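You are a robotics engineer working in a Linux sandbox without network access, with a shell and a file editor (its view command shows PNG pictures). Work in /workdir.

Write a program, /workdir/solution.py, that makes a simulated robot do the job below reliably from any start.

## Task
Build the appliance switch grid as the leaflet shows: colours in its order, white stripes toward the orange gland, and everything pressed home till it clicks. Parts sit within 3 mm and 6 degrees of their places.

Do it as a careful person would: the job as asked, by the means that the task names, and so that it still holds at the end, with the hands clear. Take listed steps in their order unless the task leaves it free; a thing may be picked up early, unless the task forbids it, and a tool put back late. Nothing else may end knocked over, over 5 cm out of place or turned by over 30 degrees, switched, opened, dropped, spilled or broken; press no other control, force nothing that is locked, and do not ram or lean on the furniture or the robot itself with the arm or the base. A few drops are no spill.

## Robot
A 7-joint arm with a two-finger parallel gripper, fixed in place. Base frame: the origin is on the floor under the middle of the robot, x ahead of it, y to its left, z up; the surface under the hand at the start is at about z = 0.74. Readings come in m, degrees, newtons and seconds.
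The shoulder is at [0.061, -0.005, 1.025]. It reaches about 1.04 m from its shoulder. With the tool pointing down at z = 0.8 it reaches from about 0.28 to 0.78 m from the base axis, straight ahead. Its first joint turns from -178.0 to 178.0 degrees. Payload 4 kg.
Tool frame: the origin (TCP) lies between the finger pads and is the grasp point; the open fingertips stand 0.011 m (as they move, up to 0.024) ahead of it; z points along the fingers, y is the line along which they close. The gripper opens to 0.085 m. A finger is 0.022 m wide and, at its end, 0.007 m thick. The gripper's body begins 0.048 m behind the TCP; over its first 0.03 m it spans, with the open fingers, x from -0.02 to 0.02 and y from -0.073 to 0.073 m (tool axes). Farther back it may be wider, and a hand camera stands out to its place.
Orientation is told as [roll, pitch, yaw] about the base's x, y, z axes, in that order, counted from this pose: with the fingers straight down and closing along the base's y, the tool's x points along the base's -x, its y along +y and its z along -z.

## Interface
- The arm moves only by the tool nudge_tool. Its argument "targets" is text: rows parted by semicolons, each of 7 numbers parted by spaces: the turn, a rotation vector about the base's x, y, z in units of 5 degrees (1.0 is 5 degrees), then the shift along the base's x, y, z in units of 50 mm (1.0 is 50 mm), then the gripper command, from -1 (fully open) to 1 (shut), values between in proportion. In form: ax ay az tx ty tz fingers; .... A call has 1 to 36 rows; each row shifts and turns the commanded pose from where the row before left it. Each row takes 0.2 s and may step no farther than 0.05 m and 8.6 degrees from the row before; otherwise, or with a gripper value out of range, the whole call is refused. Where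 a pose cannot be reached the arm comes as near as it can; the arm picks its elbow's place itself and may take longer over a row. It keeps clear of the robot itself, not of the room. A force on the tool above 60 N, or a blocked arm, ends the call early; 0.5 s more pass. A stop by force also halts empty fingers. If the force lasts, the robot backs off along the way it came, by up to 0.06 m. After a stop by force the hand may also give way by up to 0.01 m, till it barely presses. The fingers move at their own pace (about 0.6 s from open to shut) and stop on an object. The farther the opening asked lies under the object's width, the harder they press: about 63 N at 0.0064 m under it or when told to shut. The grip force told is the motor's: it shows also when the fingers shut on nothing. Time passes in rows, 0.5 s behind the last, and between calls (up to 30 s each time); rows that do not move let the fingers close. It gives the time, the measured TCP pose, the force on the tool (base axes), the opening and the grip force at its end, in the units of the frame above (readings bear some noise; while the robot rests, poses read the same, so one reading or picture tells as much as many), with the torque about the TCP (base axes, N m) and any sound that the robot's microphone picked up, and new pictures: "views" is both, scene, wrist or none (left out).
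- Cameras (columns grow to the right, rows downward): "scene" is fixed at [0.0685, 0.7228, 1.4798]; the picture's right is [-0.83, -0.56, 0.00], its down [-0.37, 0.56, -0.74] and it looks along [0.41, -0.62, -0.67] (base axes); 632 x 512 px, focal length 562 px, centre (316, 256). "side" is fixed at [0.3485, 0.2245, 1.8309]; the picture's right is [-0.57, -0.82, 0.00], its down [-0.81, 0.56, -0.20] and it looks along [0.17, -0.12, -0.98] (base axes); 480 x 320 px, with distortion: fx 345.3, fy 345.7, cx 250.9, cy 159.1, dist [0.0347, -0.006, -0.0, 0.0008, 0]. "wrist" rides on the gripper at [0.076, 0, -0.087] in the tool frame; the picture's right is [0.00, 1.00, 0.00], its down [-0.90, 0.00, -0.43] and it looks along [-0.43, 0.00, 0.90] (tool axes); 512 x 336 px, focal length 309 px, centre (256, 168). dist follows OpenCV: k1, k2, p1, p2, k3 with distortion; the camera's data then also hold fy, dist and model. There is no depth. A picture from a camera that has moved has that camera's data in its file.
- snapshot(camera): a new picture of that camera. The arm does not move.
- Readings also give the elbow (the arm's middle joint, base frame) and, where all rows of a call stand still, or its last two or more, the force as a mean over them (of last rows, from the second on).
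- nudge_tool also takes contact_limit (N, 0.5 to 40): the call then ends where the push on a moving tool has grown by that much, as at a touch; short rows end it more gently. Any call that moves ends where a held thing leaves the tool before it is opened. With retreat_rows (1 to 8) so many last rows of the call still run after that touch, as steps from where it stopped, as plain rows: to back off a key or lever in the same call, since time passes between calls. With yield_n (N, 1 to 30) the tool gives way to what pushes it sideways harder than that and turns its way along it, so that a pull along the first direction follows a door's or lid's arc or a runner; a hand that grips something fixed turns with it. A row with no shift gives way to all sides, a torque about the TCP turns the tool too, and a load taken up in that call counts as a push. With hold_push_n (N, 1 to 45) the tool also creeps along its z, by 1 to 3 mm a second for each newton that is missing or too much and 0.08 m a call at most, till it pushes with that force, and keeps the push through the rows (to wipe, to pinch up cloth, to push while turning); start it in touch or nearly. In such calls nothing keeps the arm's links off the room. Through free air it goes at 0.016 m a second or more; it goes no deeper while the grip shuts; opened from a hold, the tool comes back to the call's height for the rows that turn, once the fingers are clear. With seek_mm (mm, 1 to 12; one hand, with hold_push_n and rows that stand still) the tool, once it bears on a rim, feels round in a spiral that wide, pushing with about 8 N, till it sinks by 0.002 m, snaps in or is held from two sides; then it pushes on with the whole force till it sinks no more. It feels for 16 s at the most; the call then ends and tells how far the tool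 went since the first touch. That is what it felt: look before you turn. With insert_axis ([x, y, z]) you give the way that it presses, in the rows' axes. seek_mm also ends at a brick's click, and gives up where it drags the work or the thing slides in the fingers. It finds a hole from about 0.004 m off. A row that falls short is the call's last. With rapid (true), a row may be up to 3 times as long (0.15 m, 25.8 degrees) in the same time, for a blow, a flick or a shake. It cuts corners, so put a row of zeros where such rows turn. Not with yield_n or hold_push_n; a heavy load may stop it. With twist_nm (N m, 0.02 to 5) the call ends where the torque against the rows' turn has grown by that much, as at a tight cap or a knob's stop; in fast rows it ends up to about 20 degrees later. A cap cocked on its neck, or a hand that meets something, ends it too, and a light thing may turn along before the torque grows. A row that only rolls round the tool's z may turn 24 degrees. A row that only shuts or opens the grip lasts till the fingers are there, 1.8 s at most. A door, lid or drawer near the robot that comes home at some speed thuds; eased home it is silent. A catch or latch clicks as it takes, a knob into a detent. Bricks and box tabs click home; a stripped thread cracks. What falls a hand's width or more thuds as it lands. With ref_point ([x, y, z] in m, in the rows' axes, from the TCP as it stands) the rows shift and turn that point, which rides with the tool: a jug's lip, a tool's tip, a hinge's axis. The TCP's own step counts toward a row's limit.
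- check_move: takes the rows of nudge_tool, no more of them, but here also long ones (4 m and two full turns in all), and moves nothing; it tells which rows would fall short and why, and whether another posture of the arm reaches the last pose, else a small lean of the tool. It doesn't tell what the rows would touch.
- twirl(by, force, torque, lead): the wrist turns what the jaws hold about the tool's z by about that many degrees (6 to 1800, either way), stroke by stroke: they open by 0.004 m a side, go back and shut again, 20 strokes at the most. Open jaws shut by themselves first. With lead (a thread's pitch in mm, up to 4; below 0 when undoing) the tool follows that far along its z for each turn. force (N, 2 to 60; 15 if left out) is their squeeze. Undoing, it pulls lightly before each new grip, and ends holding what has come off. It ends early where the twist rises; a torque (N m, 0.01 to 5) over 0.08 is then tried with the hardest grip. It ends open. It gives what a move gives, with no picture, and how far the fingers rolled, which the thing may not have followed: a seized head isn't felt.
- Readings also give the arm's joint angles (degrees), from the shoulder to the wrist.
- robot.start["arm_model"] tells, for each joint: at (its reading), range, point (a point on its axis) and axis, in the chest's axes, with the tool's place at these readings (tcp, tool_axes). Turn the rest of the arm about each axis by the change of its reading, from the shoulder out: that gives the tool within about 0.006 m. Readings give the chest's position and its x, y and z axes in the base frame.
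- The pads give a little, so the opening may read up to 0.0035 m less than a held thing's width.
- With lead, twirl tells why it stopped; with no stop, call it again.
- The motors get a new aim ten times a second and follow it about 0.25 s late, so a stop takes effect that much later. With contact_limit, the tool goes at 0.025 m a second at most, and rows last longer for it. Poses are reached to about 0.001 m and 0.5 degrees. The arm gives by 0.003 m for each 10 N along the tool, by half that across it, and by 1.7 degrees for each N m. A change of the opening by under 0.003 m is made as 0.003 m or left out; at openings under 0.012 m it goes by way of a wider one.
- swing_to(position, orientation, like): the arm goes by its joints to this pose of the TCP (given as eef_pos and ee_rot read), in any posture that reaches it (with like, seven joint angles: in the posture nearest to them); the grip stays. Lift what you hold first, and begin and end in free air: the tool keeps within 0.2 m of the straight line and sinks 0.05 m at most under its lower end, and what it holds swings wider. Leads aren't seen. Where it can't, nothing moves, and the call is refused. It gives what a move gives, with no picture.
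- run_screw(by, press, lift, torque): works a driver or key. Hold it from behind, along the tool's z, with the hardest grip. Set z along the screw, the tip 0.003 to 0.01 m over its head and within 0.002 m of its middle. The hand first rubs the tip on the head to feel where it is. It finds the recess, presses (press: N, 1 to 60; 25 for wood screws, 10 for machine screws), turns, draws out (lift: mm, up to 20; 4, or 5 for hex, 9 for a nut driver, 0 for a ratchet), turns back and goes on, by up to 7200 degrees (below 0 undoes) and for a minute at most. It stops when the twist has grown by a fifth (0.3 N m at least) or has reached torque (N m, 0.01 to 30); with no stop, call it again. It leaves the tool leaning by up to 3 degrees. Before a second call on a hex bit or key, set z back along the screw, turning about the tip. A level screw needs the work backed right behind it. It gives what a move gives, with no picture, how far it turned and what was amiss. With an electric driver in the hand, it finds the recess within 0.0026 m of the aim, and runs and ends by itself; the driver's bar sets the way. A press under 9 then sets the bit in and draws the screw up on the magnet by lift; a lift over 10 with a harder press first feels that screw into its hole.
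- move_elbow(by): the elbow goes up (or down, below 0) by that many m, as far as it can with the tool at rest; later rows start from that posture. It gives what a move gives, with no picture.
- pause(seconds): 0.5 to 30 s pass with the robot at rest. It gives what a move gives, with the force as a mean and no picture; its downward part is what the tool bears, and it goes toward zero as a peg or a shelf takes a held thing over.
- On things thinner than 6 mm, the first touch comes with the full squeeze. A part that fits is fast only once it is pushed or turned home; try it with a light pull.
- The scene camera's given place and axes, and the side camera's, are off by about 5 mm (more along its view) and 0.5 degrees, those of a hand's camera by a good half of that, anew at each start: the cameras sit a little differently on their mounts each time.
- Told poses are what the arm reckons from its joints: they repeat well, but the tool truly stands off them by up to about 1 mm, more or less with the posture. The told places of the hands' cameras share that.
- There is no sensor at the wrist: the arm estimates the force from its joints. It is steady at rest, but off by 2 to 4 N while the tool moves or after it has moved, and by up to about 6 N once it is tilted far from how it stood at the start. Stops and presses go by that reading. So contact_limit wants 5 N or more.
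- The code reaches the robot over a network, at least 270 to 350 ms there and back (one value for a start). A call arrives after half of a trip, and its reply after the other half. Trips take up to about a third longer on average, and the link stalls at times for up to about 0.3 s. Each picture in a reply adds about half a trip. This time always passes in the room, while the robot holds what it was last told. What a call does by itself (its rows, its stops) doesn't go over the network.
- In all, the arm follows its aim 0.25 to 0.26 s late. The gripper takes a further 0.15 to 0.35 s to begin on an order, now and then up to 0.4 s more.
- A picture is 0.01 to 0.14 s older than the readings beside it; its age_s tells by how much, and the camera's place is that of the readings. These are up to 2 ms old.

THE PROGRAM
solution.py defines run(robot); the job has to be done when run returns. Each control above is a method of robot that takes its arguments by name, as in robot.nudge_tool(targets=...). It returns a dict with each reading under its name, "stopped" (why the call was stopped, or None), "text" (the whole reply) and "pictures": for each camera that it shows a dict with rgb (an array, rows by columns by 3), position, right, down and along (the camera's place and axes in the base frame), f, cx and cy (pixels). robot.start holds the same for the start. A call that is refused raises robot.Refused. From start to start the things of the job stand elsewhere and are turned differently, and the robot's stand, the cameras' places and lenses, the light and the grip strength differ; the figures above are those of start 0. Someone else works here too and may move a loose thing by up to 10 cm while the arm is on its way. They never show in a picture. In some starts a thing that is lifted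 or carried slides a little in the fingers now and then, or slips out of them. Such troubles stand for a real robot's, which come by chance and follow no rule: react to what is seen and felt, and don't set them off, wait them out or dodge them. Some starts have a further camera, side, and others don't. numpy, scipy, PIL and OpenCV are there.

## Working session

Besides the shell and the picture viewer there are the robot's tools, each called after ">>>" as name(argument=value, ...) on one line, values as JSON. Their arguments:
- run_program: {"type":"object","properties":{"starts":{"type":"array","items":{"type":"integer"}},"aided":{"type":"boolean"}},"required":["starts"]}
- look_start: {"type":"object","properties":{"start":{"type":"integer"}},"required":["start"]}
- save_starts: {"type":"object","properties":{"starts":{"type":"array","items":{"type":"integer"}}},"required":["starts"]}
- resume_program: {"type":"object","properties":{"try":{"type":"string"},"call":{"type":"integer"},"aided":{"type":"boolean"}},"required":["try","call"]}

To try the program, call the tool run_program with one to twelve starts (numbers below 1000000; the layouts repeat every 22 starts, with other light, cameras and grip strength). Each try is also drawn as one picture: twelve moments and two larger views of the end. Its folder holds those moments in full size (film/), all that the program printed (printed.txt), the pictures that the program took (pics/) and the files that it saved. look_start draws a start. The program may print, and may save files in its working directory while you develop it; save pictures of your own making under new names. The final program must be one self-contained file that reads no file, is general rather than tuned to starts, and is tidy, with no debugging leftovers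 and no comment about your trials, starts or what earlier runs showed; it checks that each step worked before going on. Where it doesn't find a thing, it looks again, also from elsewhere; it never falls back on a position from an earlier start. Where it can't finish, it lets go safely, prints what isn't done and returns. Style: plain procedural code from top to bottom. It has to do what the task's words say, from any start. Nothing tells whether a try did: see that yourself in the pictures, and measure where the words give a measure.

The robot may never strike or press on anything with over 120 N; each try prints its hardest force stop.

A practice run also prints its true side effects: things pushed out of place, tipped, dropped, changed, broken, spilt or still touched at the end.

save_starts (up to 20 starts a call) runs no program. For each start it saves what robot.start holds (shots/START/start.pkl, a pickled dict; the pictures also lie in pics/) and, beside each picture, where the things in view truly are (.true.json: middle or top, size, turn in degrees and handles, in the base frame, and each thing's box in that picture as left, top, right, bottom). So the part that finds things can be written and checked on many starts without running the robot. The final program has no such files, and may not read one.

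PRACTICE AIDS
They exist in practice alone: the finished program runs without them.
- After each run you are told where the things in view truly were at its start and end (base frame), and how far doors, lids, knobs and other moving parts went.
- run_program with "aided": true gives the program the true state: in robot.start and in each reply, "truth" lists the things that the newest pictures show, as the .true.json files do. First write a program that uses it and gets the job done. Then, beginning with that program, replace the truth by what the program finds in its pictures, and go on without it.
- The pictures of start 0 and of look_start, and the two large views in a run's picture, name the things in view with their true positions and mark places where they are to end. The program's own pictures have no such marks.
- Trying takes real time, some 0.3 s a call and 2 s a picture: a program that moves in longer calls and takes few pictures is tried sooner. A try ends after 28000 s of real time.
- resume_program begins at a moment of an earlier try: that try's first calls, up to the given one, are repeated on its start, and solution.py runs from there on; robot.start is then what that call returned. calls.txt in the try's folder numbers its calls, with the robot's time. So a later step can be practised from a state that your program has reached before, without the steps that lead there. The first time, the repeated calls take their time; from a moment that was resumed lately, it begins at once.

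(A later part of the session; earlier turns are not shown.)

```bash
cd /workdir; cat src/p1.py src/p2.py
```

```text
"""Build the appliance switch grid: frames, switches, fuse holders, fuses, caps, cover plate.

Parts are found by fitting their edges in the hand camera's pictures. Poses are 4 x 4
matrices in the base frame, in metres; the shapes of the parts are written in millimetres.
"""
import functools
import itertools
from types import SimpleNamespace

import cv2
import numpy as np
from numpy.linalg import inv, norm
from scipy.spatial import ConvexHull
from scipy.spatial.transform import Rotation

MM = 0.001
X, Y, Z = np.eye(3)
TOOL_DOWN = np.diag([-1.0, 1.0, -1.0])
FULL_OPENING = 0.085
APPROACH = 0.045  # the hand takes its last look from this far behind a grip
ROUND = ("fuse", "cap")
SLOTS = (-67.5, -22.5, 22.5, 67.5)  # of the fuse rack, in millimetres

S = SimpleNamespace()  # what the program knows: the robot, its last reply, the things seen


class Stuck(Exception):
    """The job cannot go on; the message says why."""


class Dropped(Exception):
    """The held part has left the fingers."""


# ---------------------------------------------------------------- poses

def pose(R=np.eye(3), p=(0, 0, 0)):
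    T = np.eye(4)
    T[:3, :3], T[:3, 3] = R, p
    return T


def turn(axis, degrees=1.0):
    return Rotation.from_rotvec(np.multiply(axis, degrees), degrees=True).as_matrix()


def turn_between(A, B):
    """Rotation vector, in degrees about the base's axes, that takes pose A to pose B."""
    return Rotation.from_matrix(B[:3, :3] @ A[:3, :3].T).as_rotvec(degrees=True)


def moved(T, shift=(0, 0, 0), spin=(0, 0, 0)):
    return pose(turn(spin) @ T[:3, :3], T[:3, 3] + shift)


def apply(T, points):
    return np.asarray(points) @ T[:3, :3].T + T[:3, 3]


def heading(v):
    return np.degrees(np.arctan2(v[1], v[0]))


def angle(a, b):
    return np.degrees(np.arctan2(norm(np.cross(a, b)), np.dot(a, b)))


def wrapped(degrees):
    return (degrees + 180) % 360 - 180


def apart(A, B):
    return norm(A[:2, 3] - B[:2, 3])


# ---------------------------------------------------------------- shapes: unions of convex solids

def block(xs, ys, zs):
    return np.array([[x, y, z] for x in xs for y in ys for z in zs], float)


def stack(*levels):
    """A centred solid from (half x, half y, z) levels."""
    return np.vstack([block((-x, x), (-y, y), (z,)) for x, y, z in levels])


def lathe(*levels, at=(0, 0), sides=24):
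    """A round solid from (radius, z) levels."""
    a = np.arange(sides) * 2 * np.pi / sides
    return np.vstack([np.c_[at[0] + r * np.cos(a), at[1] + r * np.sin(a), np.full(sides, z)] for r, z in levels])


def four_windows(half_length, half_window, ys, zs):
    """The bars and ends around a row of four windows."""
    ends = [-half_length] + [x + s * half_window for x in (-42, -14, 14, 42) for s in (-1, 1)] + [half_length]
    return [block(ends[k:k + 2], ys, zs) for k in range(0, 10, 2)]


def distance_to(shape, points):
    """How far points (in the shape's frame) lie outside it, or a little less; negative inside."""
    heights = points @ shape.planes[:, :3].T + shape.planes[:, 3]
    return np.maximum.reduceat(heights, shape.first, axis=1).min(axis=1)


def make_shape(solids, spacing):
    """Face planes of the solids, and points along the edges that show on their union."""
    solids = [solid * MM for solid in solids]
    planes, rows = [], []
    for solid in solids:
        hull = ConvexHull(solid)
        planes.append(hull.equations[np.unique(hull.equations.round(5) + 0.0, axis=0, return_index=True)[1]])
        for face, corners in enumerate(hull.simplices):
            for k, other in enumerate(hull.neighbors[face]):
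                n1, n2 = hull.equations[face, :3], hull.equations[other, :3]
                if other > face and n1 @ n2 < 0.9999:
                    a, b = solid[np.delete(corners, k)]
                    count = max(1, int(norm(b - a) / MM / spacing))
                    rows += [[a + (b - a) * (i + 0.5) / count, (b - a) / norm(b - a), n1, n2] for i in range(count)]
    corners = np.vstack(solids)
    shape = SimpleNamespace(solids=solids, corners=corners, planes=np.vstack(planes),
                            first=np.cumsum([0] + [len(p) for p in planes[:-1]]),
                            middle=(corners.min(0) + corners.max(0)) / 2, radius=norm(np.ptp(corners, axis=0)) / 2)
    points, along, n1, n2 = np.array(rows).transpose(1, 0, 2)
    cos = (n1 * n2).sum(1, keepdims=True)
    a, b = [(u - cos * v) / np.maximum(1 - cos ** 2, 0.3) * 0.1 * MM for u, v in ((n1, n2), (n2, n1))]
    shows = sum(distance_to(shape, points + probe) < 0 for probe in (a - b, b - a, a + b)) % 2 == 0
    shape.points, shape.along, shape.n1, shape.n2 = points[shows], along[shows], n1[shows], n2[shows]
    shape.sharp = cos[shows, 0] < 0.9
    return shape


def make_shapes():
    """The kit. The box's gland points along its x; a row of modules runs along a frame's x."""
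    both = (-1, 1)
    box = [stack((95, 95, 0), (95, 95, 12)), stack((69.5, 69.5, 12), (69.5, 69.5, 15)),
           lathe((10, 72.5), (10, 93), at=(30, 0), sides=16)[:, ::-1]]
    frame = four_windows(56.7, 11.5, (-21.75, 21.75), (0, 10))
    plate = [stack((73.5, 16, 13), (73.5, 16, 16))]
    flanges = []
    for s in both:
        box += [block((s * 69.5, s * 72.5), (-72.5, 72.5), (12, 51.8)),
                block((-69.5, 69.5), (s * 69.5, s * 72.5), (12, 51.8)),
                block((-69.5, 69.5), (s * 54.9, s * 69.5), (12, 46))]
        box += [lathe((2.4, 46), (2.4, 54), (1.3, 55.5), at=(s * 30, t * 60), sides=12) for t in both]
        box += [lathe((3.8, 12), (3.8, 13), at=(s * 84, t * 84), sides=12) for t in both]
        frame += [block((-66, 66), (s * 21.75, s * 27), (0, 10)), block((s * 63.3, s * 66), (-21.75, 21.75), (0, 10))]
        frame += [block((s * 56.7, s * 63.3), (t * 3.4, t * 21.75), (0, 10)) for t in both]
        plate += four_windows(73.5, 11.35, (s * 16, s * 44), (13, 16))
        plate += [block((-73.5, 73.5), (s * 44, s * 73.5), (13, 16)),
                  block((s * 70.5, s * 73.5), (-73.5, 73.5), (0, 13)),
                  block((-70.5, 70.5), (s * 70.5, s * 73.5), (0, 13))]
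        flanges.append(block((-12.55, 12.55), (s * 13, s * 25.05), (0, 3)))
    body = stack((8.8, 19, -24), (10.75, 21, -22), (10.75, 21, 0))
    switch = [body, *flanges, stack((10.75, 13, 0), (10.75, 13, 12.3), (9.5, 11.8, 13.5)),
              stack((8.25, 9.25, 13), (8.25, 9.25, 15.7))]
    holder = [body, *flanges, stack((10.75, 13.1, 0), (10.75, 13.1, 13.5)), lathe((3.6, 13.2), (3.6, 13.65), sides=12)]
    rack = [stack((90, 14, 0), (90, 14, 9.5))] + [lathe((3.8, 9), (3.8, 10.3), at=(s * 83, 0), sides=12) for s in both]
    return dict(box=make_shape(box, 4), frame=make_shape(frame, 3), plate=make_shape(plate, 4),
                switch=make_shape(switch, 1.5), holder=make_shape(holder, 1.5), rack=make_shape(rack, 3),
                fuse=make_shape([lathe((3.1, 0), (3.1, 25.3))], 1.5),
                cap=make_shape([lathe((8.3, 0), (8.3, 14.3), (7.4, 15.4))], 1.5),
                stand=make_shape([block((-90, 90), (s * 29, s * 41), (0, 24.5)) for s in both], 8),
                leaflet=make_shape([block((-212, 212), (0, 305), (-2, 0))], 8),
                foot=make_shape([block((-212, 212), (0, 193), (0, 2))], 8))


def tip_ahead(gap):
    """How far the fingertips stand ahead of the TCP at this opening."""
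    return np.sqrt(0.05715 ** 2 - (gap / 2 - 0.0055) ** 2) - 0.033


def finger_pads(gap):
    h, tip = gap / 2 / MM, tip_ahead(gap) / MM
    side = [(11, -37.5), (11, -3), (10.1, -0.9), (8, 0)]
    return [np.array([[a * x, s * y, tip + z] for x, z in side for a in (-1, 1) for y in (h, h + 6.6)]) for s in (-1, 1)]


def finger_links(gap):
    h, tip = gap / 2 / MM, tip_ahead(gap) / MM
    solids = []
    for s in (-1, 1):
        solids += [np.vstack([block((-7, 7), (s * (h + 6), s * (h + out)), (tip - back,))
                              for out, back in ((10.5, 4.5), (14, 11), (15, 37))]),
                   np.vstack([block((-14, 14), (s * h, s * (h + 16)), (tip - 34,)),
                              block((-20, 20), (s * h, s * (h + 30)), (tip - 48,)),
                              block((-20, 20), (s * 5, s * (64 + h / 4.7)), (-52, -80))])]
    return solids


def hand_body():
    """Palm, wrist and the two cameras that stand out on the tool's +x side."""
    return [lathe((44, -78), (44, -150), (50, -170), (50, -340), sides=16),
            block((30, 105), (-25, 25), (-125, -76)), block((30, 85), (-48, 48), (-200, -150))]


# ---------------------------------------------------------------- the arm's reach

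def read_arm(start):
    model = start["arm_model"]
    points = np.array(model["point"])
    chest = pose(np.array(start["chest axes"]).T, start["chest position"])
    S.shoulder = apply(chest, [points[0, 0], points[0, 1], points[1, 2]])
    S.upper_arm, S.forearm = norm(points[3] - points[1]), norm(points[5] - points[3])
    S.wrist_length = norm(model["tcp"] - points[5])
    S.joint_range = np.array(model["range"], float)
    S.joint_range[4] = -130, 130  # stay on one side of the wrist's straight position
    S.joint_range[5, 0] = 5


def joints_for(T):
    """Joint angles that reach T with the elbow up, and the degrees to spare at the tightest joint."""
    wrist = T[:3, 3] - S.wrist_length * T[:3, 2] - S.shoulder
    a, b, c = S.upper_arm, S.forearm, norm(wrist)
    bend = np.arccos(np.clip((c * c - a * a - b * b) / (2 * a * b), -1, 1))
    lean = np.arctan2(norm(wrist[:2]), wrist[2]) - np.arctan2(b * np.sin(bend), a + b * np.cos(bend))
    q1, q2, q4 = heading(wrist), np.degrees(lean), np.degrees(bend)
    R = (turn(Z, q1) @ turn(Y, q2 + q4)).T @ T[:3, :3]
    q = np.array([q1, q2, 0, q4, -heading(R[:, 2]), angle(R[:, 2], Z), heading([R[2, 0], R[2, 1]])])
    spare = np.minimum(q - S.joint_range[:, 0], S.joint_range[:, 1] - q)
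    spare[3] = min(spare[3], q4 - 14)
    return q, spare.min()


def pose_at(q):
    upper = turn(Z, q[0]) @ turn(Y, q[1])
    fore = upper @ turn(Y, q[3])
    R = fore @ turn(Z, -q[4]) @ turn(Y, q[5]) @ turn(Z, 180 - q[6])
    return pose(R, S.shoulder + S.upper_arm * upper[:, 2] + S.forearm * fore[:, 2] + S.wrist_length * R[:, 2])


def spare_reach(*poses):
    return min(joints_for(T)[1] for T in poses)


# ---------------------------------------------------------------- room around the hand

def hand_points(gap):
    """Points on the hand at this opening, each with the room that it needs around it."""
    key = round(gap / MM / 2)
    if key not in S.hand_cache:
        gap = key * 2 * MM
        groups = [(finger_pads(gap), 4, 0), (finger_links(gap)[::2], 6, 0), (finger_links(gap)[1::2], 10, 3),
                  (hand_body(), 16, 8)]
        clouds = [(make_shape(solids, spacing).points, room) for solids, spacing, room in groups]
        S.hand_cache[key] = (np.vstack([c for c, _ in clouds]),
                             np.concatenate([np.full(len(c), room * MM) for c, room in clouds]))
    return S.hand_cache[key]


def room_around(points, needed, things):
    room = np.full(len(points), 0.1)
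    for thing in things:
        shape = S.shapes[thing.kind]
        local = apply(inv(thing.T), points)
        near = norm(local - shape.middle, axis=1) < shape.radius + 0.04
        if near.any():
            room[near] = np.minimum(room[near], distance_to(shape, local[near]))
    return (room - needed).min()


def hand_room(H, gap, things, load=None):
    """The room between the hand at H (with its load) and the things, and its height over the bench."""
    points, needed = hand_points(gap)
    if load is not None:
        extra = apply(load.held, S.shapes[load.kind].points[::4])
        points, needed = np.vstack([points, extra]), np.r_[needed, np.zeros(len(extra))]
    points = apply(H, points)
    return room_around(points, needed, things), (points[:, 2] - needed).min() - S.bench


def others(*left_out):
    return [t for t in S.things if t is not S.load and not any(t is other for other in left_out)]


# ---------------------------------------------------------------- moving

def told_pose():
    R = Rotation.from_euler("xyz", S.reply["ee_rot"], degrees=True).as_matrix()
    return pose(R @ TOOL_DOWN, S.reply["eef_pos"])


def hand():
    """Where the middle between the fingers is, in the frame of the camera's pictures."""
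    return moved(told_pose(), S.bias) @ S.hand_offset


def force():
    return np.array(S.reply.get("mean force") or S.reply["wrist_force"])


def line(A, B, step=0.045):
    shift, spin = B[:3, 3] - A[:3, 3], turn_between(A, B)
    count = int(max(norm(shift) / step, norm(spin) / 7.5)) + 1
    return [moved(A, shift * k / count, spin * k / count) for k in range(1, count + 1)]


def send(steps, **options):
    """Move the commanded pose by these (turn, shift) steps."""
    rows = [" ".join(f"{v:.5f}" for v in (*spin / 5, *shift / 0.05, S.fingers)) for spin, shift in steps]
    S.reply = S.robot.nudge_tool(targets=";".join(rows), **options)
    S.clicks += "heard: snap" in S.reply["text"]
    if S.load is not None and (opening() < 0.002 or "left the tool" in S.reply["text"]):
        S.aim = hand()
        raise Dropped


def nudge(poses, **options):
    """Send the hand through the poses. Tells whether it got to the last one."""
    if S.load is not None:
        S.load.trail.append([T[:3, 3] for T in [S.aim] + poses])
    send([(turn_between(A, B), (B - A)[:3, 3]) for A, B in zip([S.aim] + poses, poses)], **options)
    last, now = poses[-1], hand()
    arrived = not S.reply["stopped"] and norm((now - last)[:3, 3]) < 0.004 and norm(turn_between(last, now)) < 2
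    S.aim = last if arrived else now
    return arrived


def follow(waypoints, step=0.045, **options):
    poses = [T for A, B in zip([S.aim] + waypoints, waypoints) for T in line(A, B, step)]
    return all(nudge(poses[k:k + 36], **options) for k in range(0, len(poses), 36))


def finger_command(gap):
    return float(np.clip(1 - 2 * gap / FULL_OPENING, -1, 1))


def set_opening(gap):
    S.fingers = finger_command(gap)
    nudge([S.aim])


def opening():
    return S.reply["finger_gap"]


def over_box(T, margin):
    return np.abs((inv(S.box.T) @ T)[:2, 3]).max() < 0.095 + margin


def pulled_in(T, radius):
    out = (T[:3, 3] - S.shoulder) * (1, 1, 0)
    return moved(T, -out * max(0, 1 - radius / norm(out)))


def upright(H):
    """The nearest pose with the fingers straight down."""
    return moved(H, spin=Rotation.align_vectors([-Z], [H[:3, 2]])[0].as_rotvec(degrees=True))


def ways(start, goal):
    """Lists of waypoints from the start to the goal. With a load, the hand is best turned while upright."""
    if S.load is not None:
        for radius in (2, 0.56, 0.44, 0.36):
            out, back = upright(pulled_in(start, radius)), upright(pulled_in(goal, radius))
            way = [start, *line(start, out), back, *line(back, goal)]
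            if spare_reach(*way[1:-1]) > -2:
                yield way, 0.02 * (radius < 1)
    yield [start, goal], 0
    for radius in (0.56, 0.44, 0.36):
        out, back = pulled_in(start, radius), pulled_in(goal, radius)
        for bends in ([out], [back], [out, back]):
            if spare_reach(*bends) > 0:
                yield [start, *bends, goal], 0.02 * len(bends)


def route(goal):
    """Waypoints to the goal along which the hand and its load stay clear, or None.

    A load is carried around the box, and with the fingers side by side rather than one over the other.
    """
    start, things = S.aim, others()
    shun_box = S.load is not None and not over_box(start, 0) and not over_box(goal, 0)
    best = 0.6, None
    for way, cost in ways(start, goal):
        qs = [joints_for(T)[0] for T in way]
        qs[0][6] = S.reply["joint angles"][6] + wrapped(qs[0][6] - S.reply["joint angles"][6])
        path = [start]
        for qa, qb, B in zip(qs, qs[1:], way[1:]):
            count = int(np.abs((qb - qa) * (2, 2, 0, 2, 1, 1, 1)).max() / 7) + 1
            path += [pose_at(qa + (qb - qa) * k / count) for k in range(1, count)] + [B]
        if S.load is not None:
            cost += 0.3 * (max(abs(T[2, 1]) for T in path) - abs(start[2, 1]))
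            cost += 0.12 * (shun_box and any(over_box(T, 0.01) for T in path))
        if cost > best[0]:
            continue
        heights = []
        for T in path:
            for rise in np.arange(0, 0.3, 0.01):
                room, height = hand_room(moved(T, rise * Z), opening(), things, S.load)
                if room > 0.015 and height > 0.044:
                    break
            heights.append(T[2, 3] + rise)
        rises = [max(heights[max(0, k - 1):k + 2]) - T[2, 3] for k, T in enumerate(path)]
        path = [moved(T, rise * Z) for T, rise in zip(path, rises)]
        cost += max(rises) + (max(rises) > 0.28) + any(joints_for(T)[0][3] < 8 for T in path)
        if cost < best[0]:
            best = cost, path + [goal]
        if cost < 0.11:
            break
    return best[1]


def raise_elbow():
    """The elbow drifts sideways as the hand turns; bring it back up."""
    for _ in range(4):
        if abs(S.reply["joint angles"][2]) > 25:
            try:
                S.reply = S.robot.move_elbow(by=0.2)
            except S.robot.Refused:
                return


def travel(goal, **options):
    """Go to the goal through free air. Tells whether the hand got there."""
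    for _ in range(3):
        path = route(goal)
        if path is None:
            return False
        if follow(path, **options):
            return True
        raise_elbow()
    return False
```

```bash
cd /workdir; cat src/p3.py
```

```text
# ---------------------------------------------------------------- pictures

def camera_place(picture):
    R = Rotation.from_matrix(np.c_[picture["right"], picture["down"], picture["along"]]).as_matrix()
    return pose(R, picture["position"])


def make_view(picture, gap):
    view = SimpleNamespace(told=camera_place(picture), rgb=picture["rgb"].astype("f4"), gap=gap, f=picture["f"],
                           centre=np.array([picture["cx"], picture["cy"]]) - 0.5)
    place_view(view)
    return view


def place_view(view):
    """Set the camera's and the hand's pose, and mark the pixels that the fingers cover."""
    view.T = view.told @ S.camera_fix
    view.hand = view.told @ inv(S.mount) @ S.hand_offset
    fingers = [solid * MM for solid in finger_pads(view.gap) + finger_links(view.gap)]
    view.fingers = grown(silhouette(view, fingers[:2], view.hand), 1) | grown(silhouette(view, fingers[2:], view.hand), 4)
    view.colours = None


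def learn_mount(picture):
    """From all pictures so far: the camera's told place on the hand, and the bias of the hand's readings."""
    R = camera_place(picture)[:3, :3] @ S.mount[:3, :3].T
    S.sightings.append(np.c_[R, np.eye(3), np.subtract(picture["position"], S.reply["eef_pos"])])
    rows = np.vstack(S.sightings + [0.25 * np.eye(3, 7, 3)])
    S.mount[:3, 3], S.bias = np.linalg.lstsq(rows[:, :6], rows[:, 6], rcond=None)[0].reshape(2, 3)


def take_view():
    """A picture from the hand at rest in free air. Later moves count from the pose that it shows."""
    picture = S.robot.snapshot(camera="wrist")["pictures"]["wrist"]
    learn_mount(picture)
    view = make_view(picture, opening())
    S.aim = view.hand
    return view


def project(view, points):
    Q = (points - view.T[:3, 3]) @ view.T[:3, :3]
    return Q[..., :2] / np.maximum(Q[..., 2:], 0.005) * view.f + view.centre


def on_level(view, pixels, z):
    x = (np.asarray(pixels) - view.centre) / view.f
    rays = np.concatenate([x, np.ones_like(x[..., :1])], axis=-1) @ view.T[:3, :3].T
    return view.T[:3, 3] + rays * (z - view.T[2, 3]) / np.minimum(rays[..., 2:], -0.01)


def sample(image, pixels):
    return cv2.remap(image, pixels.astype("f4"), None, cv2.INTER_LINEAR, borderMode=cv2.BORDER_REPLICATE)


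def fill(size, polygons):
    mask = np.zeros(size, "u1")
    for polygon in polygons:
        cv2.fillConvexPoly(mask, cv2.convexHull((polygon * 16).astype("i4")), 1, cv2.LINE_8, 4)
    return mask


def silhouette(view, solids, T):
    return fill(view.rgb.shape[:2], [project(view, apply(T, solid)) for solid in solids])


def grown(mask, pixels):
    return cv2.dilate(mask, cv2.getStructuringElement(cv2.MORPH_ELLIPSE, (2 * pixels + 1,) * 2))


def middle(thing):
    return apply(thing.T, S.shapes[thing.kind].middle)


def range_of(view, thing):
    return norm(middle(thing) - view.T[:3, 3])


def in_picture(view, points, border=3):
    pixels, (height, width) = project(view, points), view.fingers.shape
    inside = (pixels > border).all(1) & (pixels < (width - 1 - border, height - 1 - border)).all(1)
    return inside & (sample(view.fingers, pixels[None])[0] == 0)


# ---------------------------------------------------------------- colours, measured against the bench's wood

def ramp(x, zero, one):
    return np.clip((x - zero) / (one - zero), 0, 1)


def tints(rgb):
    """Redness, blueness and lightness, as logarithms."""
    logs = np.log(rgb + 4)
    return np.stack([logs[..., 0] - logs[..., 1], logs[..., 2] - logs[..., 1], logs[..., 1]], axis=-1)


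def colours(view):
    """For each colour's name, how surely each pixel has it."""
    if view.colours is None:
        tint = tints(cv2.GaussianBlur(view.rgb, (0, 0), 0.7)) - S.wood
        wood = (np.abs(tint) < (0.07, 0.09, 0.9)).all(2) & (view.fingers == 0)
        if wood.mean() > 0.1:
            tint -= np.median(tint[wood], axis=0)
        u, v, light = tint.transpose(2, 0, 1)
        weight = cv2.blur(cv2.blur(wood.astype("f4"), (61, 61)), (61, 61))
        light = light - cv2.blur(cv2.blur((wood * light).astype("f4"), (61, 61)), (61, 61)) / (weight + 0.01)
        c = dict(green=ramp(-u - v, 0.1, 0.3) * ramp(-u, 0.12, 0.25),
                 blue=ramp(v - u, 0.56, 0.72) * ramp(v, 0.15, 0.3), red=ramp(u, 0.3, 0.5) * ramp(v, -0.6, -0.4),
                 yellow=ramp(-v, 0.25, 0.4) * ramp(u, 0.45, 0.3) * ramp(u, -0.25, -0.1),
                 orange=ramp(u, 0.3, 0.5) * ramp(-v, 0.35, 0.55))
        plain = 1 - np.max(list(c.values()), axis=0)
        c["black"] = plain * np.maximum(ramp(light, -0.6, -0.9), ramp(v, 0.06, 0.14) * ramp(light, -0.15, -0.35))
        c["white"] = plain * ramp(v, 0.04, 0.11) * ramp(light, -1.0, -0.7)
        c["grey"] = plain * np.maximum(ramp(v, 0.06, 0.14), c["black"]) * ramp(light, 0.2, 0.0)
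        c["brown"] = plain * ramp(u - v, 0.06, 0.16) * ramp(light, -0.15, -0.35)
        c["mixed"] = np.max([c["white"], c["black"], c["brown"], c["orange"]], axis=0)
        c["wood"] = 1 - np.maximum(c["mixed"], 1 - plain)
        view.colours, view.light = {name: value.astype("f4") for name, value in c.items()}, light
        places = on_level(view, np.dstack(np.meshgrid(*map(np.arange, light.shape[::-1]))), S.bench + 0.01)
        depth = (places - view.T[:3, 3]) @ view.T[:3, 2]
        view.pixel_area = (depth / view.f) ** 2 * (norm(places - S.shoulder, axis=2) < 1.2)
    return view.colours


def rack_top(view):
    """The pixels that show the plain top of the fuse rack."""
    top = silhouette(view, [block((-78, 78), (-12.5, 12.5), (9.5,)) * MM], S.rack.T)
    holes = silhouette(view, [lathe((4.5, 9.5), at=(x, 0)) * MM for x in SLOTS], S.rack.T)
    return (top > holes) & ~covered(view, [t for t in S.things if t.kind == "fuse" and t.fixed], 0.001)


def likeness(view, kind, colour):
    """How surely each pixel may show such a part. A fuse, with its metal ends, is whatever is not wood."""
    if kind != "fuse":
        return colours(view)[colour]
    odd, top = 1 - colours(view)["wood"], rack_top(view)
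    if top.any():
        tint = tints(cv2.GaussianBlur(view.rgb, (0, 0), 0.7))[top]
        odd[top] = ramp(norm((tint - np.median(tint, axis=0)) * (2.5, 2.5, 1), axis=1), 0.2, 0.4)
    return odd


# ---------------------------------------------------------------- fitting a shape's edges

def blocked(shape, eye, points):
    """Which of the points the shape hides from the eye; all in the shape's frame."""
    height = shape.planes[:, :3] @ eye + shape.planes[:, 3] + 0.04 * MM
    slope = (points - eye) @ shape.planes[:, :3].T
    slope[np.abs(slope) < 1e-12] = 1e-12
    crossing = -height / slope
    enters = np.maximum.reduceat(np.where(slope < 0, crossing, 0), shape.first, axis=1)
    leaves = np.minimum.reduceat(np.where(slope > 0, crossing, 1), shape.first, axis=1)
    return (enters < leaves).any(axis=1)


def hidden_by(things, eye, points):
    hidden = np.zeros(len(points), bool)
    rays = (points - eye) / norm(points - eye, axis=1, keepdims=True)
    for thing in things:
        shape, back = S.shapes[thing.kind], inv(thing.T)
        near = norm(np.cross(rays, middle(thing) - eye), axis=1) < shape.radius
        if near.any():
            hidden[near] |= blocked(shape, apply(back, eye), apply(back, points[near]))
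    return hidden


def outline(view, shape, T, around):
    """Points on the shape's edges that show in the view, and the edges' directions."""
    eye = apply(inv(T), view.T[:3, 3])
    one, two = (((eye - shape.points) * n).sum(1) > 0 for n in (shape.n1, shape.n2))
    k = np.flatnonzero(np.where(shape.sharp, one | two, one ^ two) & in_picture(view, apply(T, shape.points)))
    k = k[~blocked(shape, eye, shape.points[k])]
    k = k[~hidden_by(around, view.T[:3, 3], apply(T, shape.points[k]))]
    return apply(T, shape.points[k]), shape.along[k] @ T[:3, :3].T


def match_edges(view, points, along, reach):
    """Look across each edge point for the picture's edge.

    Gives the offset in pixels, a weight, and how the offset changes per metre that the point moves.
    """
    pixels = project(view, points)
    tangent = project(view, points + 0.1 * MM * along) - pixels
    tangent /= norm(tangent, axis=1, keepdims=True) + 1e-12
    normal = tangent[:, ::-1] * (-1, 1)
    steps = np.arange(-reach - 1, reach + 1.01, 0.5)
    across = pixels[:, None] + steps[:, None] * normal[:, None]
    profile = sum(sample(view.rgb, across + side * tangent[:, None]) for side in (-1, 0, 1)) / 3
    contrast = norm(profile[:, 2:] - profile[:, :-2], axis=2) / (profile[:, 1:-1].mean(2) + 40) * 100
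    before, at, after = contrast[:, :-2], contrast[:, 1:-1], contrast[:, 2:]
    merit = (at >= before) * (at > after) * np.sqrt(at) * np.exp(-(steps[2:-2] / reach) ** 2)
    best = np.arange(len(points)), merit.argmax(1)
    bend = np.minimum(before[best] - 2 * at[best] + after[best], -1e-6)
    offset = steps[2:-2][best[1]] + np.clip(0.25 * (before[best] - after[best]) / bend, -0.25, 0.25)
    depth = (points - view.T[:3, 3]) @ view.T[:3, 2]
    slope = np.c_[normal * view.f, -(normal * (pixels - view.centre)).sum(1)] / depth[:, None] @ view.T[:3, :3].T
    return offset, ramp(at[best], 1.5, 7.5) * (merit[best] > 0), slope


def motion_rows(slope, levers, axes=np.eye(3)):
    """Change of the offsets per millimetre along, and per degree about, the axes."""
    return np.c_[slope @ axes * MM, np.cross(levers, slope) @ axes * np.radians(1)]


def robust_step(rows, offset, weight, reach, spread, so_far):
    """One least-squares step that plays down stray edges and keeps within the spread allowed."""
    step, free = np.zeros(len(spread)), np.asarray(spread) > 0
    A, prior = rows[:, free], 1 / np.asarray(spread, float)[free] ** 2
    for scale in (reach / 1.5, reach / 3, reach / 4):
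        w = weight / (1 + ((offset - rows @ step) / scale) ** 2)
        step[free] = np.linalg.solve(A.T * w @ A + np.diag(prior), A.T @ (w * offset) - prior * so_far[free])
    return step


def fit(shape, T, views, around=(), spread=(10, 10, 0, 0, 0, 20), reaches=(4, 3, 2, 1.5), axes=np.eye(3)):
    """Move the shape onto its edges in the views. Gives its pose and the share of its edges found."""
    so_far, support = np.zeros(6), 0
    for reach in reaches:
        pivot, found = apply(T, shape.middle), []
        for view in views:
            points, along = outline(view, shape, T, around)
            if len(points) > 4:
                found.append((points, *match_edges(view, points, along, reach)))
        if not found:
            return T, 0
        points, offset, weight, slope = (np.concatenate(column) for column in zip(*found))
        rows = motion_rows(slope, points - pivot, axes)
        step = robust_step(rows, offset, weight, reach, spread, so_far)
        so_far += step
        R = turn(axes @ step[3:])
        T = pose(R, pivot - R @ pivot + axes @ step[:3] * MM) @ T
        support = (weight * np.exp(-(offset - rows @ step) ** 2)).mean()
    return T, support


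# ---------------------------------------------------------------- finding things on the bench

SWITCH_COLOURS = ("green", "blue", "yellow", "red")
KIT = [("plate", "white", 1), ("frame", "grey", 2), *[("switch", colour, 1) for colour in SWITCH_COLOURS],
       ("holder", "white", 4), ("cap", "black", 4)]
BENCH_GRID = np.mgrid[0:1.2:0.02, -1:1:0.02, 0:1][..., 0].transpose(1, 2, 0)


def resting(kind, R, height=0.0):
    """The pose of a thing that rests, turned by R, with its middle over the origin."""
    shape = S.shapes[kind]
    return pose(R, -R @ shape.middle * (1, 1, 0) + (S.bench + height - (shape.corners @ R[2]).min()) * Z)


def resting_poses(kind):
    """The ways in which a kind can rest: (pose over the bench, headings that differ, handicap)."""
    module = [(turn(Y, -85), 0, 360, 0), (np.eye(3), 0, 180, 0), (turn(X, 180), 0, 180, 0.1),
              (turn(X, 80), 0, 360, 0.1)]
    ways = dict(switch=module, holder=module, leaflet=[(turn(X, 60), 0, 360, 0)],
                plate=[(np.eye(3), 0.0248, 180, 0), (np.eye(3), 0, 180, 0.05)],
                cap=[(np.eye(3), 0, 1, 0), (turn(X, 90), 0, 180, 0.05)],
                fuse=[(turn(X, 90), 0, 180, 0), (np.eye(3), 0, 1, 0.05)]).get(kind, [(np.eye(3), 0, 180, 0)])
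    return [(resting(kind, R, height), period, handicap) for R, height, period, handicap in ways]


def slide_outline(view, evidence, shape, poses):
    """Slide the shape's silhouette, at each pose, over the evidence. Gives (score, pose) for each."""
    centre = apply(poses[0], shape.middle)
    pixel = project(view, centre)
    scale = min(1.5, 30 * norm(centre - view.T[:3, 3]) / (view.f * shape.radius))
    smooth = cv2.GaussianBlur(evidence, (0, 0), 0.4 / scale)
    window = cv2.warpAffine(smooth, np.c_[scale * np.eye(2), 60 - scale * pixel], (121, 121))
    results = []
    for T in poses:
        inner = fill((81, 81), [(project(view, apply(T, solid)) - pixel) * scale + 40 for solid in shape.solids])
        ring = grown(inner, 3) - inner
        template = (inner / max(inner.sum(), 1) - ring / max(ring.sum(), 1)).astype("f4") / 2
        _, score, _, at = cv2.minMaxLoc(cv2.matchTemplate(window, template, cv2.TM_CCORR))
        results.append((score, moved(T, on_level(view, pixel + np.subtract(at, 20) / scale, centre[2]) - centre)))
    return results


def agreement(view, thing, unknown):
    """Shares of the thing's silhouette that show and that have its colour, and of its rim that have not."""
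    shape, colour = S.shapes[thing.kind], likeness(view, thing.kind, thing.colour)
    inner = silhouette(view, shape.solids, thing.T)
    ring = grown(inner, max(2, int(0.1 * shape.radius * view.f / range_of(view, thing)))) > inner
    inside, ring = (inner > 0) & ~unknown, ring & ~unknown
    if inside.sum() < 10 or ring.sum() < 10:
        return 0, 0, 0
    whole = in_picture(view, apply(thing.T, shape.points), 0).mean()
    return min(whole, inside.sum() / inner.sum()), colour[inside].mean(), 1 - colour[ring].mean()


def covered(view, things, margin=0.0):
    """The pixels that the fingers or these things take up."""
    mask = view.fingers.copy()
    for thing in things:
        shape = S.shapes[thing.kind]
        if in_picture(view, apply(thing.T, shape.points), -20).any():
            slack = margin * (3 if thing.kind in ("leaflet", "foot") else 1) * view.f / range_of(view, thing)
            solids = [shape.corners] if thing.kind == "plate" else shape.solids  # its windows can pass for parts
            mask |= grown(silhouette(view, solids, thing.T), int(min(slack, 12)))
    return mask > 0


def recognise(view, kind, colour, pixel, unknown, around):
    """The pose of a thing of this kind near the pixel that best explains the picture."""
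    shape = S.shapes[kind]
    evidence = (2 * likeness(view, kind, colour) - 1) * ~unknown
    guesses = []
    for rest, period, handicap in resting_poses(kind):
        height = apply(rest, shape.middle)[2]
        place = on_level(view, pixel, height)
        for step in (30, 10, 5) if shape.radius > 0.06 else (30, 10):
            poses = [pose(turn(Z, yaw), place * (1, 1, 0)) @ rest for yaw in range(0, period, step)]
            results = slide_outline(view, evidence, shape, poses)
            scores = np.array([score for score, _ in results])
            place = apply(results[scores.argmax()][1], shape.middle)
            if scores.max() < 0.2:
                break
        peaks = np.flatnonzero((scores >= np.roll(scores, 1)) & (scores >= np.roll(scores, -1)))
        guesses += [(scores[k] - handicap, handicap, results[k][1]) for k in peaks]
    guesses.sort(key=lambda guess: -guess[0])
    best = None
    for score, handicap, T in guesses[:5]:
        if score > max(0.25, guesses[0][0] - 0.15):
            thing = SimpleNamespace(kind=kind, colour=colour, fixed=False, tumbled=False)
            blur = max(4, round(0.06 * shape.radius * view.f / norm(T[:3, 3] - view.T[:3, 3])))
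            thing.T, thing.support = fit(shape, T, [view], around, reaches=(blur, blur, blur // 2 + 1, 2, 1.5))
            thing.shown, thing.filled, thing.framed = agreement(view, thing, unknown)
            thing.merit = thing.filled + thing.framed - 1 + thing.support - handicap
            thing.range = range_of(view, thing) / max(thing.shown, 0.1) ** 2
            if best is None or thing.merit > best.merit:
                best = thing
    return best


def on_bench(view, thing, unknown):
    """Whether the thing is within reach and has wood around it."""
    inner = silhouette(view, S.shapes[thing.kind].solids, thing.T)
    ring = (grown(inner, 14) > grown(inner, 4)) & ~unknown
    return norm(middle(thing) - S.shoulder) < 1.2 and ring.any() and colours(view)["wood"][ring].mean() > 0.4


def believable(view, thing, unknown):
    shown = 0.15 if thing.kind == "leaflet" else 0.6
    merit = dict(cap=1.4, holder=1.35, fuse=1.25).get(thing.kind, 1.05)
    if thing.kind == "fuse":
        return thing.shown > shown and thing.merit > merit and on_bench(view, thing, unknown)
    if thing.shown < shown or thing.filled < 0.6 or thing.merit < merit or not on_bench(view, thing, unknown):
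        return False
    light = view.light[(silhouette(view, S.shapes[thing.kind].solids, thing.T) > 0) & ~unknown]
    if thing.kind == "cap":
        return np.percentile(light, 15) < -0.45
    return thing.kind not in ("holder", "plate") or np.percentile(light, 80) > -0.15


def spot(view, kind, colour, known):
    """Things of a kind and colour that show in the view, besides the known ones."""
    shape, found = S.shapes[kind], []
    unknown = covered(view, known, 0.002)
    left = (likeness(view, kind, colour) > 0.5) & ~unknown
    least_area = 0.35 * np.sort(np.ptp(shape.corners, axis=0))[1] * shape.radius
    for _ in range(10):
        count, labels, _, centres = cv2.connectedComponentsWithStats(left.astype("u1"))
        areas = np.bincount(labels.ravel(), (left * view.pixel_area).ravel(), count)
        areas[areas > 16 * shape.radius ** 2] = 0
        k = areas.argmax()
        if areas[k] < least_area:
            break
        thing = recognise(view, kind, colour, centres[k], unknown, known + found)
        if thing and believable(view, thing, unknown):
            found.append(thing)
            unknown |= covered(view, [thing], 0.002)
            left &= ~unknown
        else:
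            left &= labels != k
    return found


@functools.cache
def twins(kind):
    """The turns after which a kind's shape is the same."""
    turns = [pose(turn(Z, yaw)) for yaw in range(0, 360, 15 if kind in ROUND else 180)]
    if kind == "fuse":
        turns += [pose(turn(X, 180), 2 * S.shapes[kind].middle) @ T for T in turns]
    return turns


def twin_nearest(kind, T, other):
    return min((T @ twin for twin in twins(kind)), key=lambda twin: norm(turn_between(twin, other)))


def is_known(thing):
    return any(thing is other for other in S.things)


def forget(thing):
    S.things = [other for other in S.things if other is not thing]


def take_in(view, wanted=None, spared=None):
    """Bring what is known of the loose parts up to date with the view."""
    if S.load is not None:
        S.load.T = view.hand @ S.load.held
    for kind, colour, _ in KIT:
        doubtful = {}
        for thing in others(spared):
            if (thing.kind, thing.colour) == (kind, colour) and not thing.fixed and not thing.tumbled:
                shown, filled, _ = agreement(view, thing, covered(view, [t for t in S.things if t is not thing]))
                closer = range_of(view, thing) < 0.7 * thing.range * shown ** 2
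                if shown > 0.5 and (closer or filled < 0.65 or thing is wanted):
                    doubtful[id(thing)] = thing, filled
        for new in spot(view, kind, colour, [t for t in S.things if id(t) not in doubtful]):
            new.view = view
            same = [t for t in others(spared) if (t.kind, t.colour) == (kind, colour) and not t.fixed
                    and norm(middle(t) - middle(new)) < 0.008 + 0.5 * S.shapes[kind].radius]
            if same:
                new.T = twin_nearest(kind, new.T, same[0].T)
                vars(same[0]).update(vars(new))
                doubtful.pop(id(same[0]), None)
            else:
                S.things.append(new)
        for thing, filled in doubtful.values():
            if filled < 0.45 or thing is wanted:
                forget(thing)
    for plate in [t for t in others() if t.kind == "plate" and not t.fixed]:
        for thing in others(plate, spared):  # bits of the white plate can pass for holders
            if thing.kind == "holder" and not thing.fixed and np.abs(apply(inv(plate.T), middle(thing))).max() < 0.075:
                forget(thing)
    wood = sample(colours(view)["wood"], project(view, BENCH_GRID + S.bench * Z)) > 0.5
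    S.bare |= wood & in_picture(view, (BENCH_GRID + S.bench * Z).reshape(-1, 3)).reshape(wood.shape)
```

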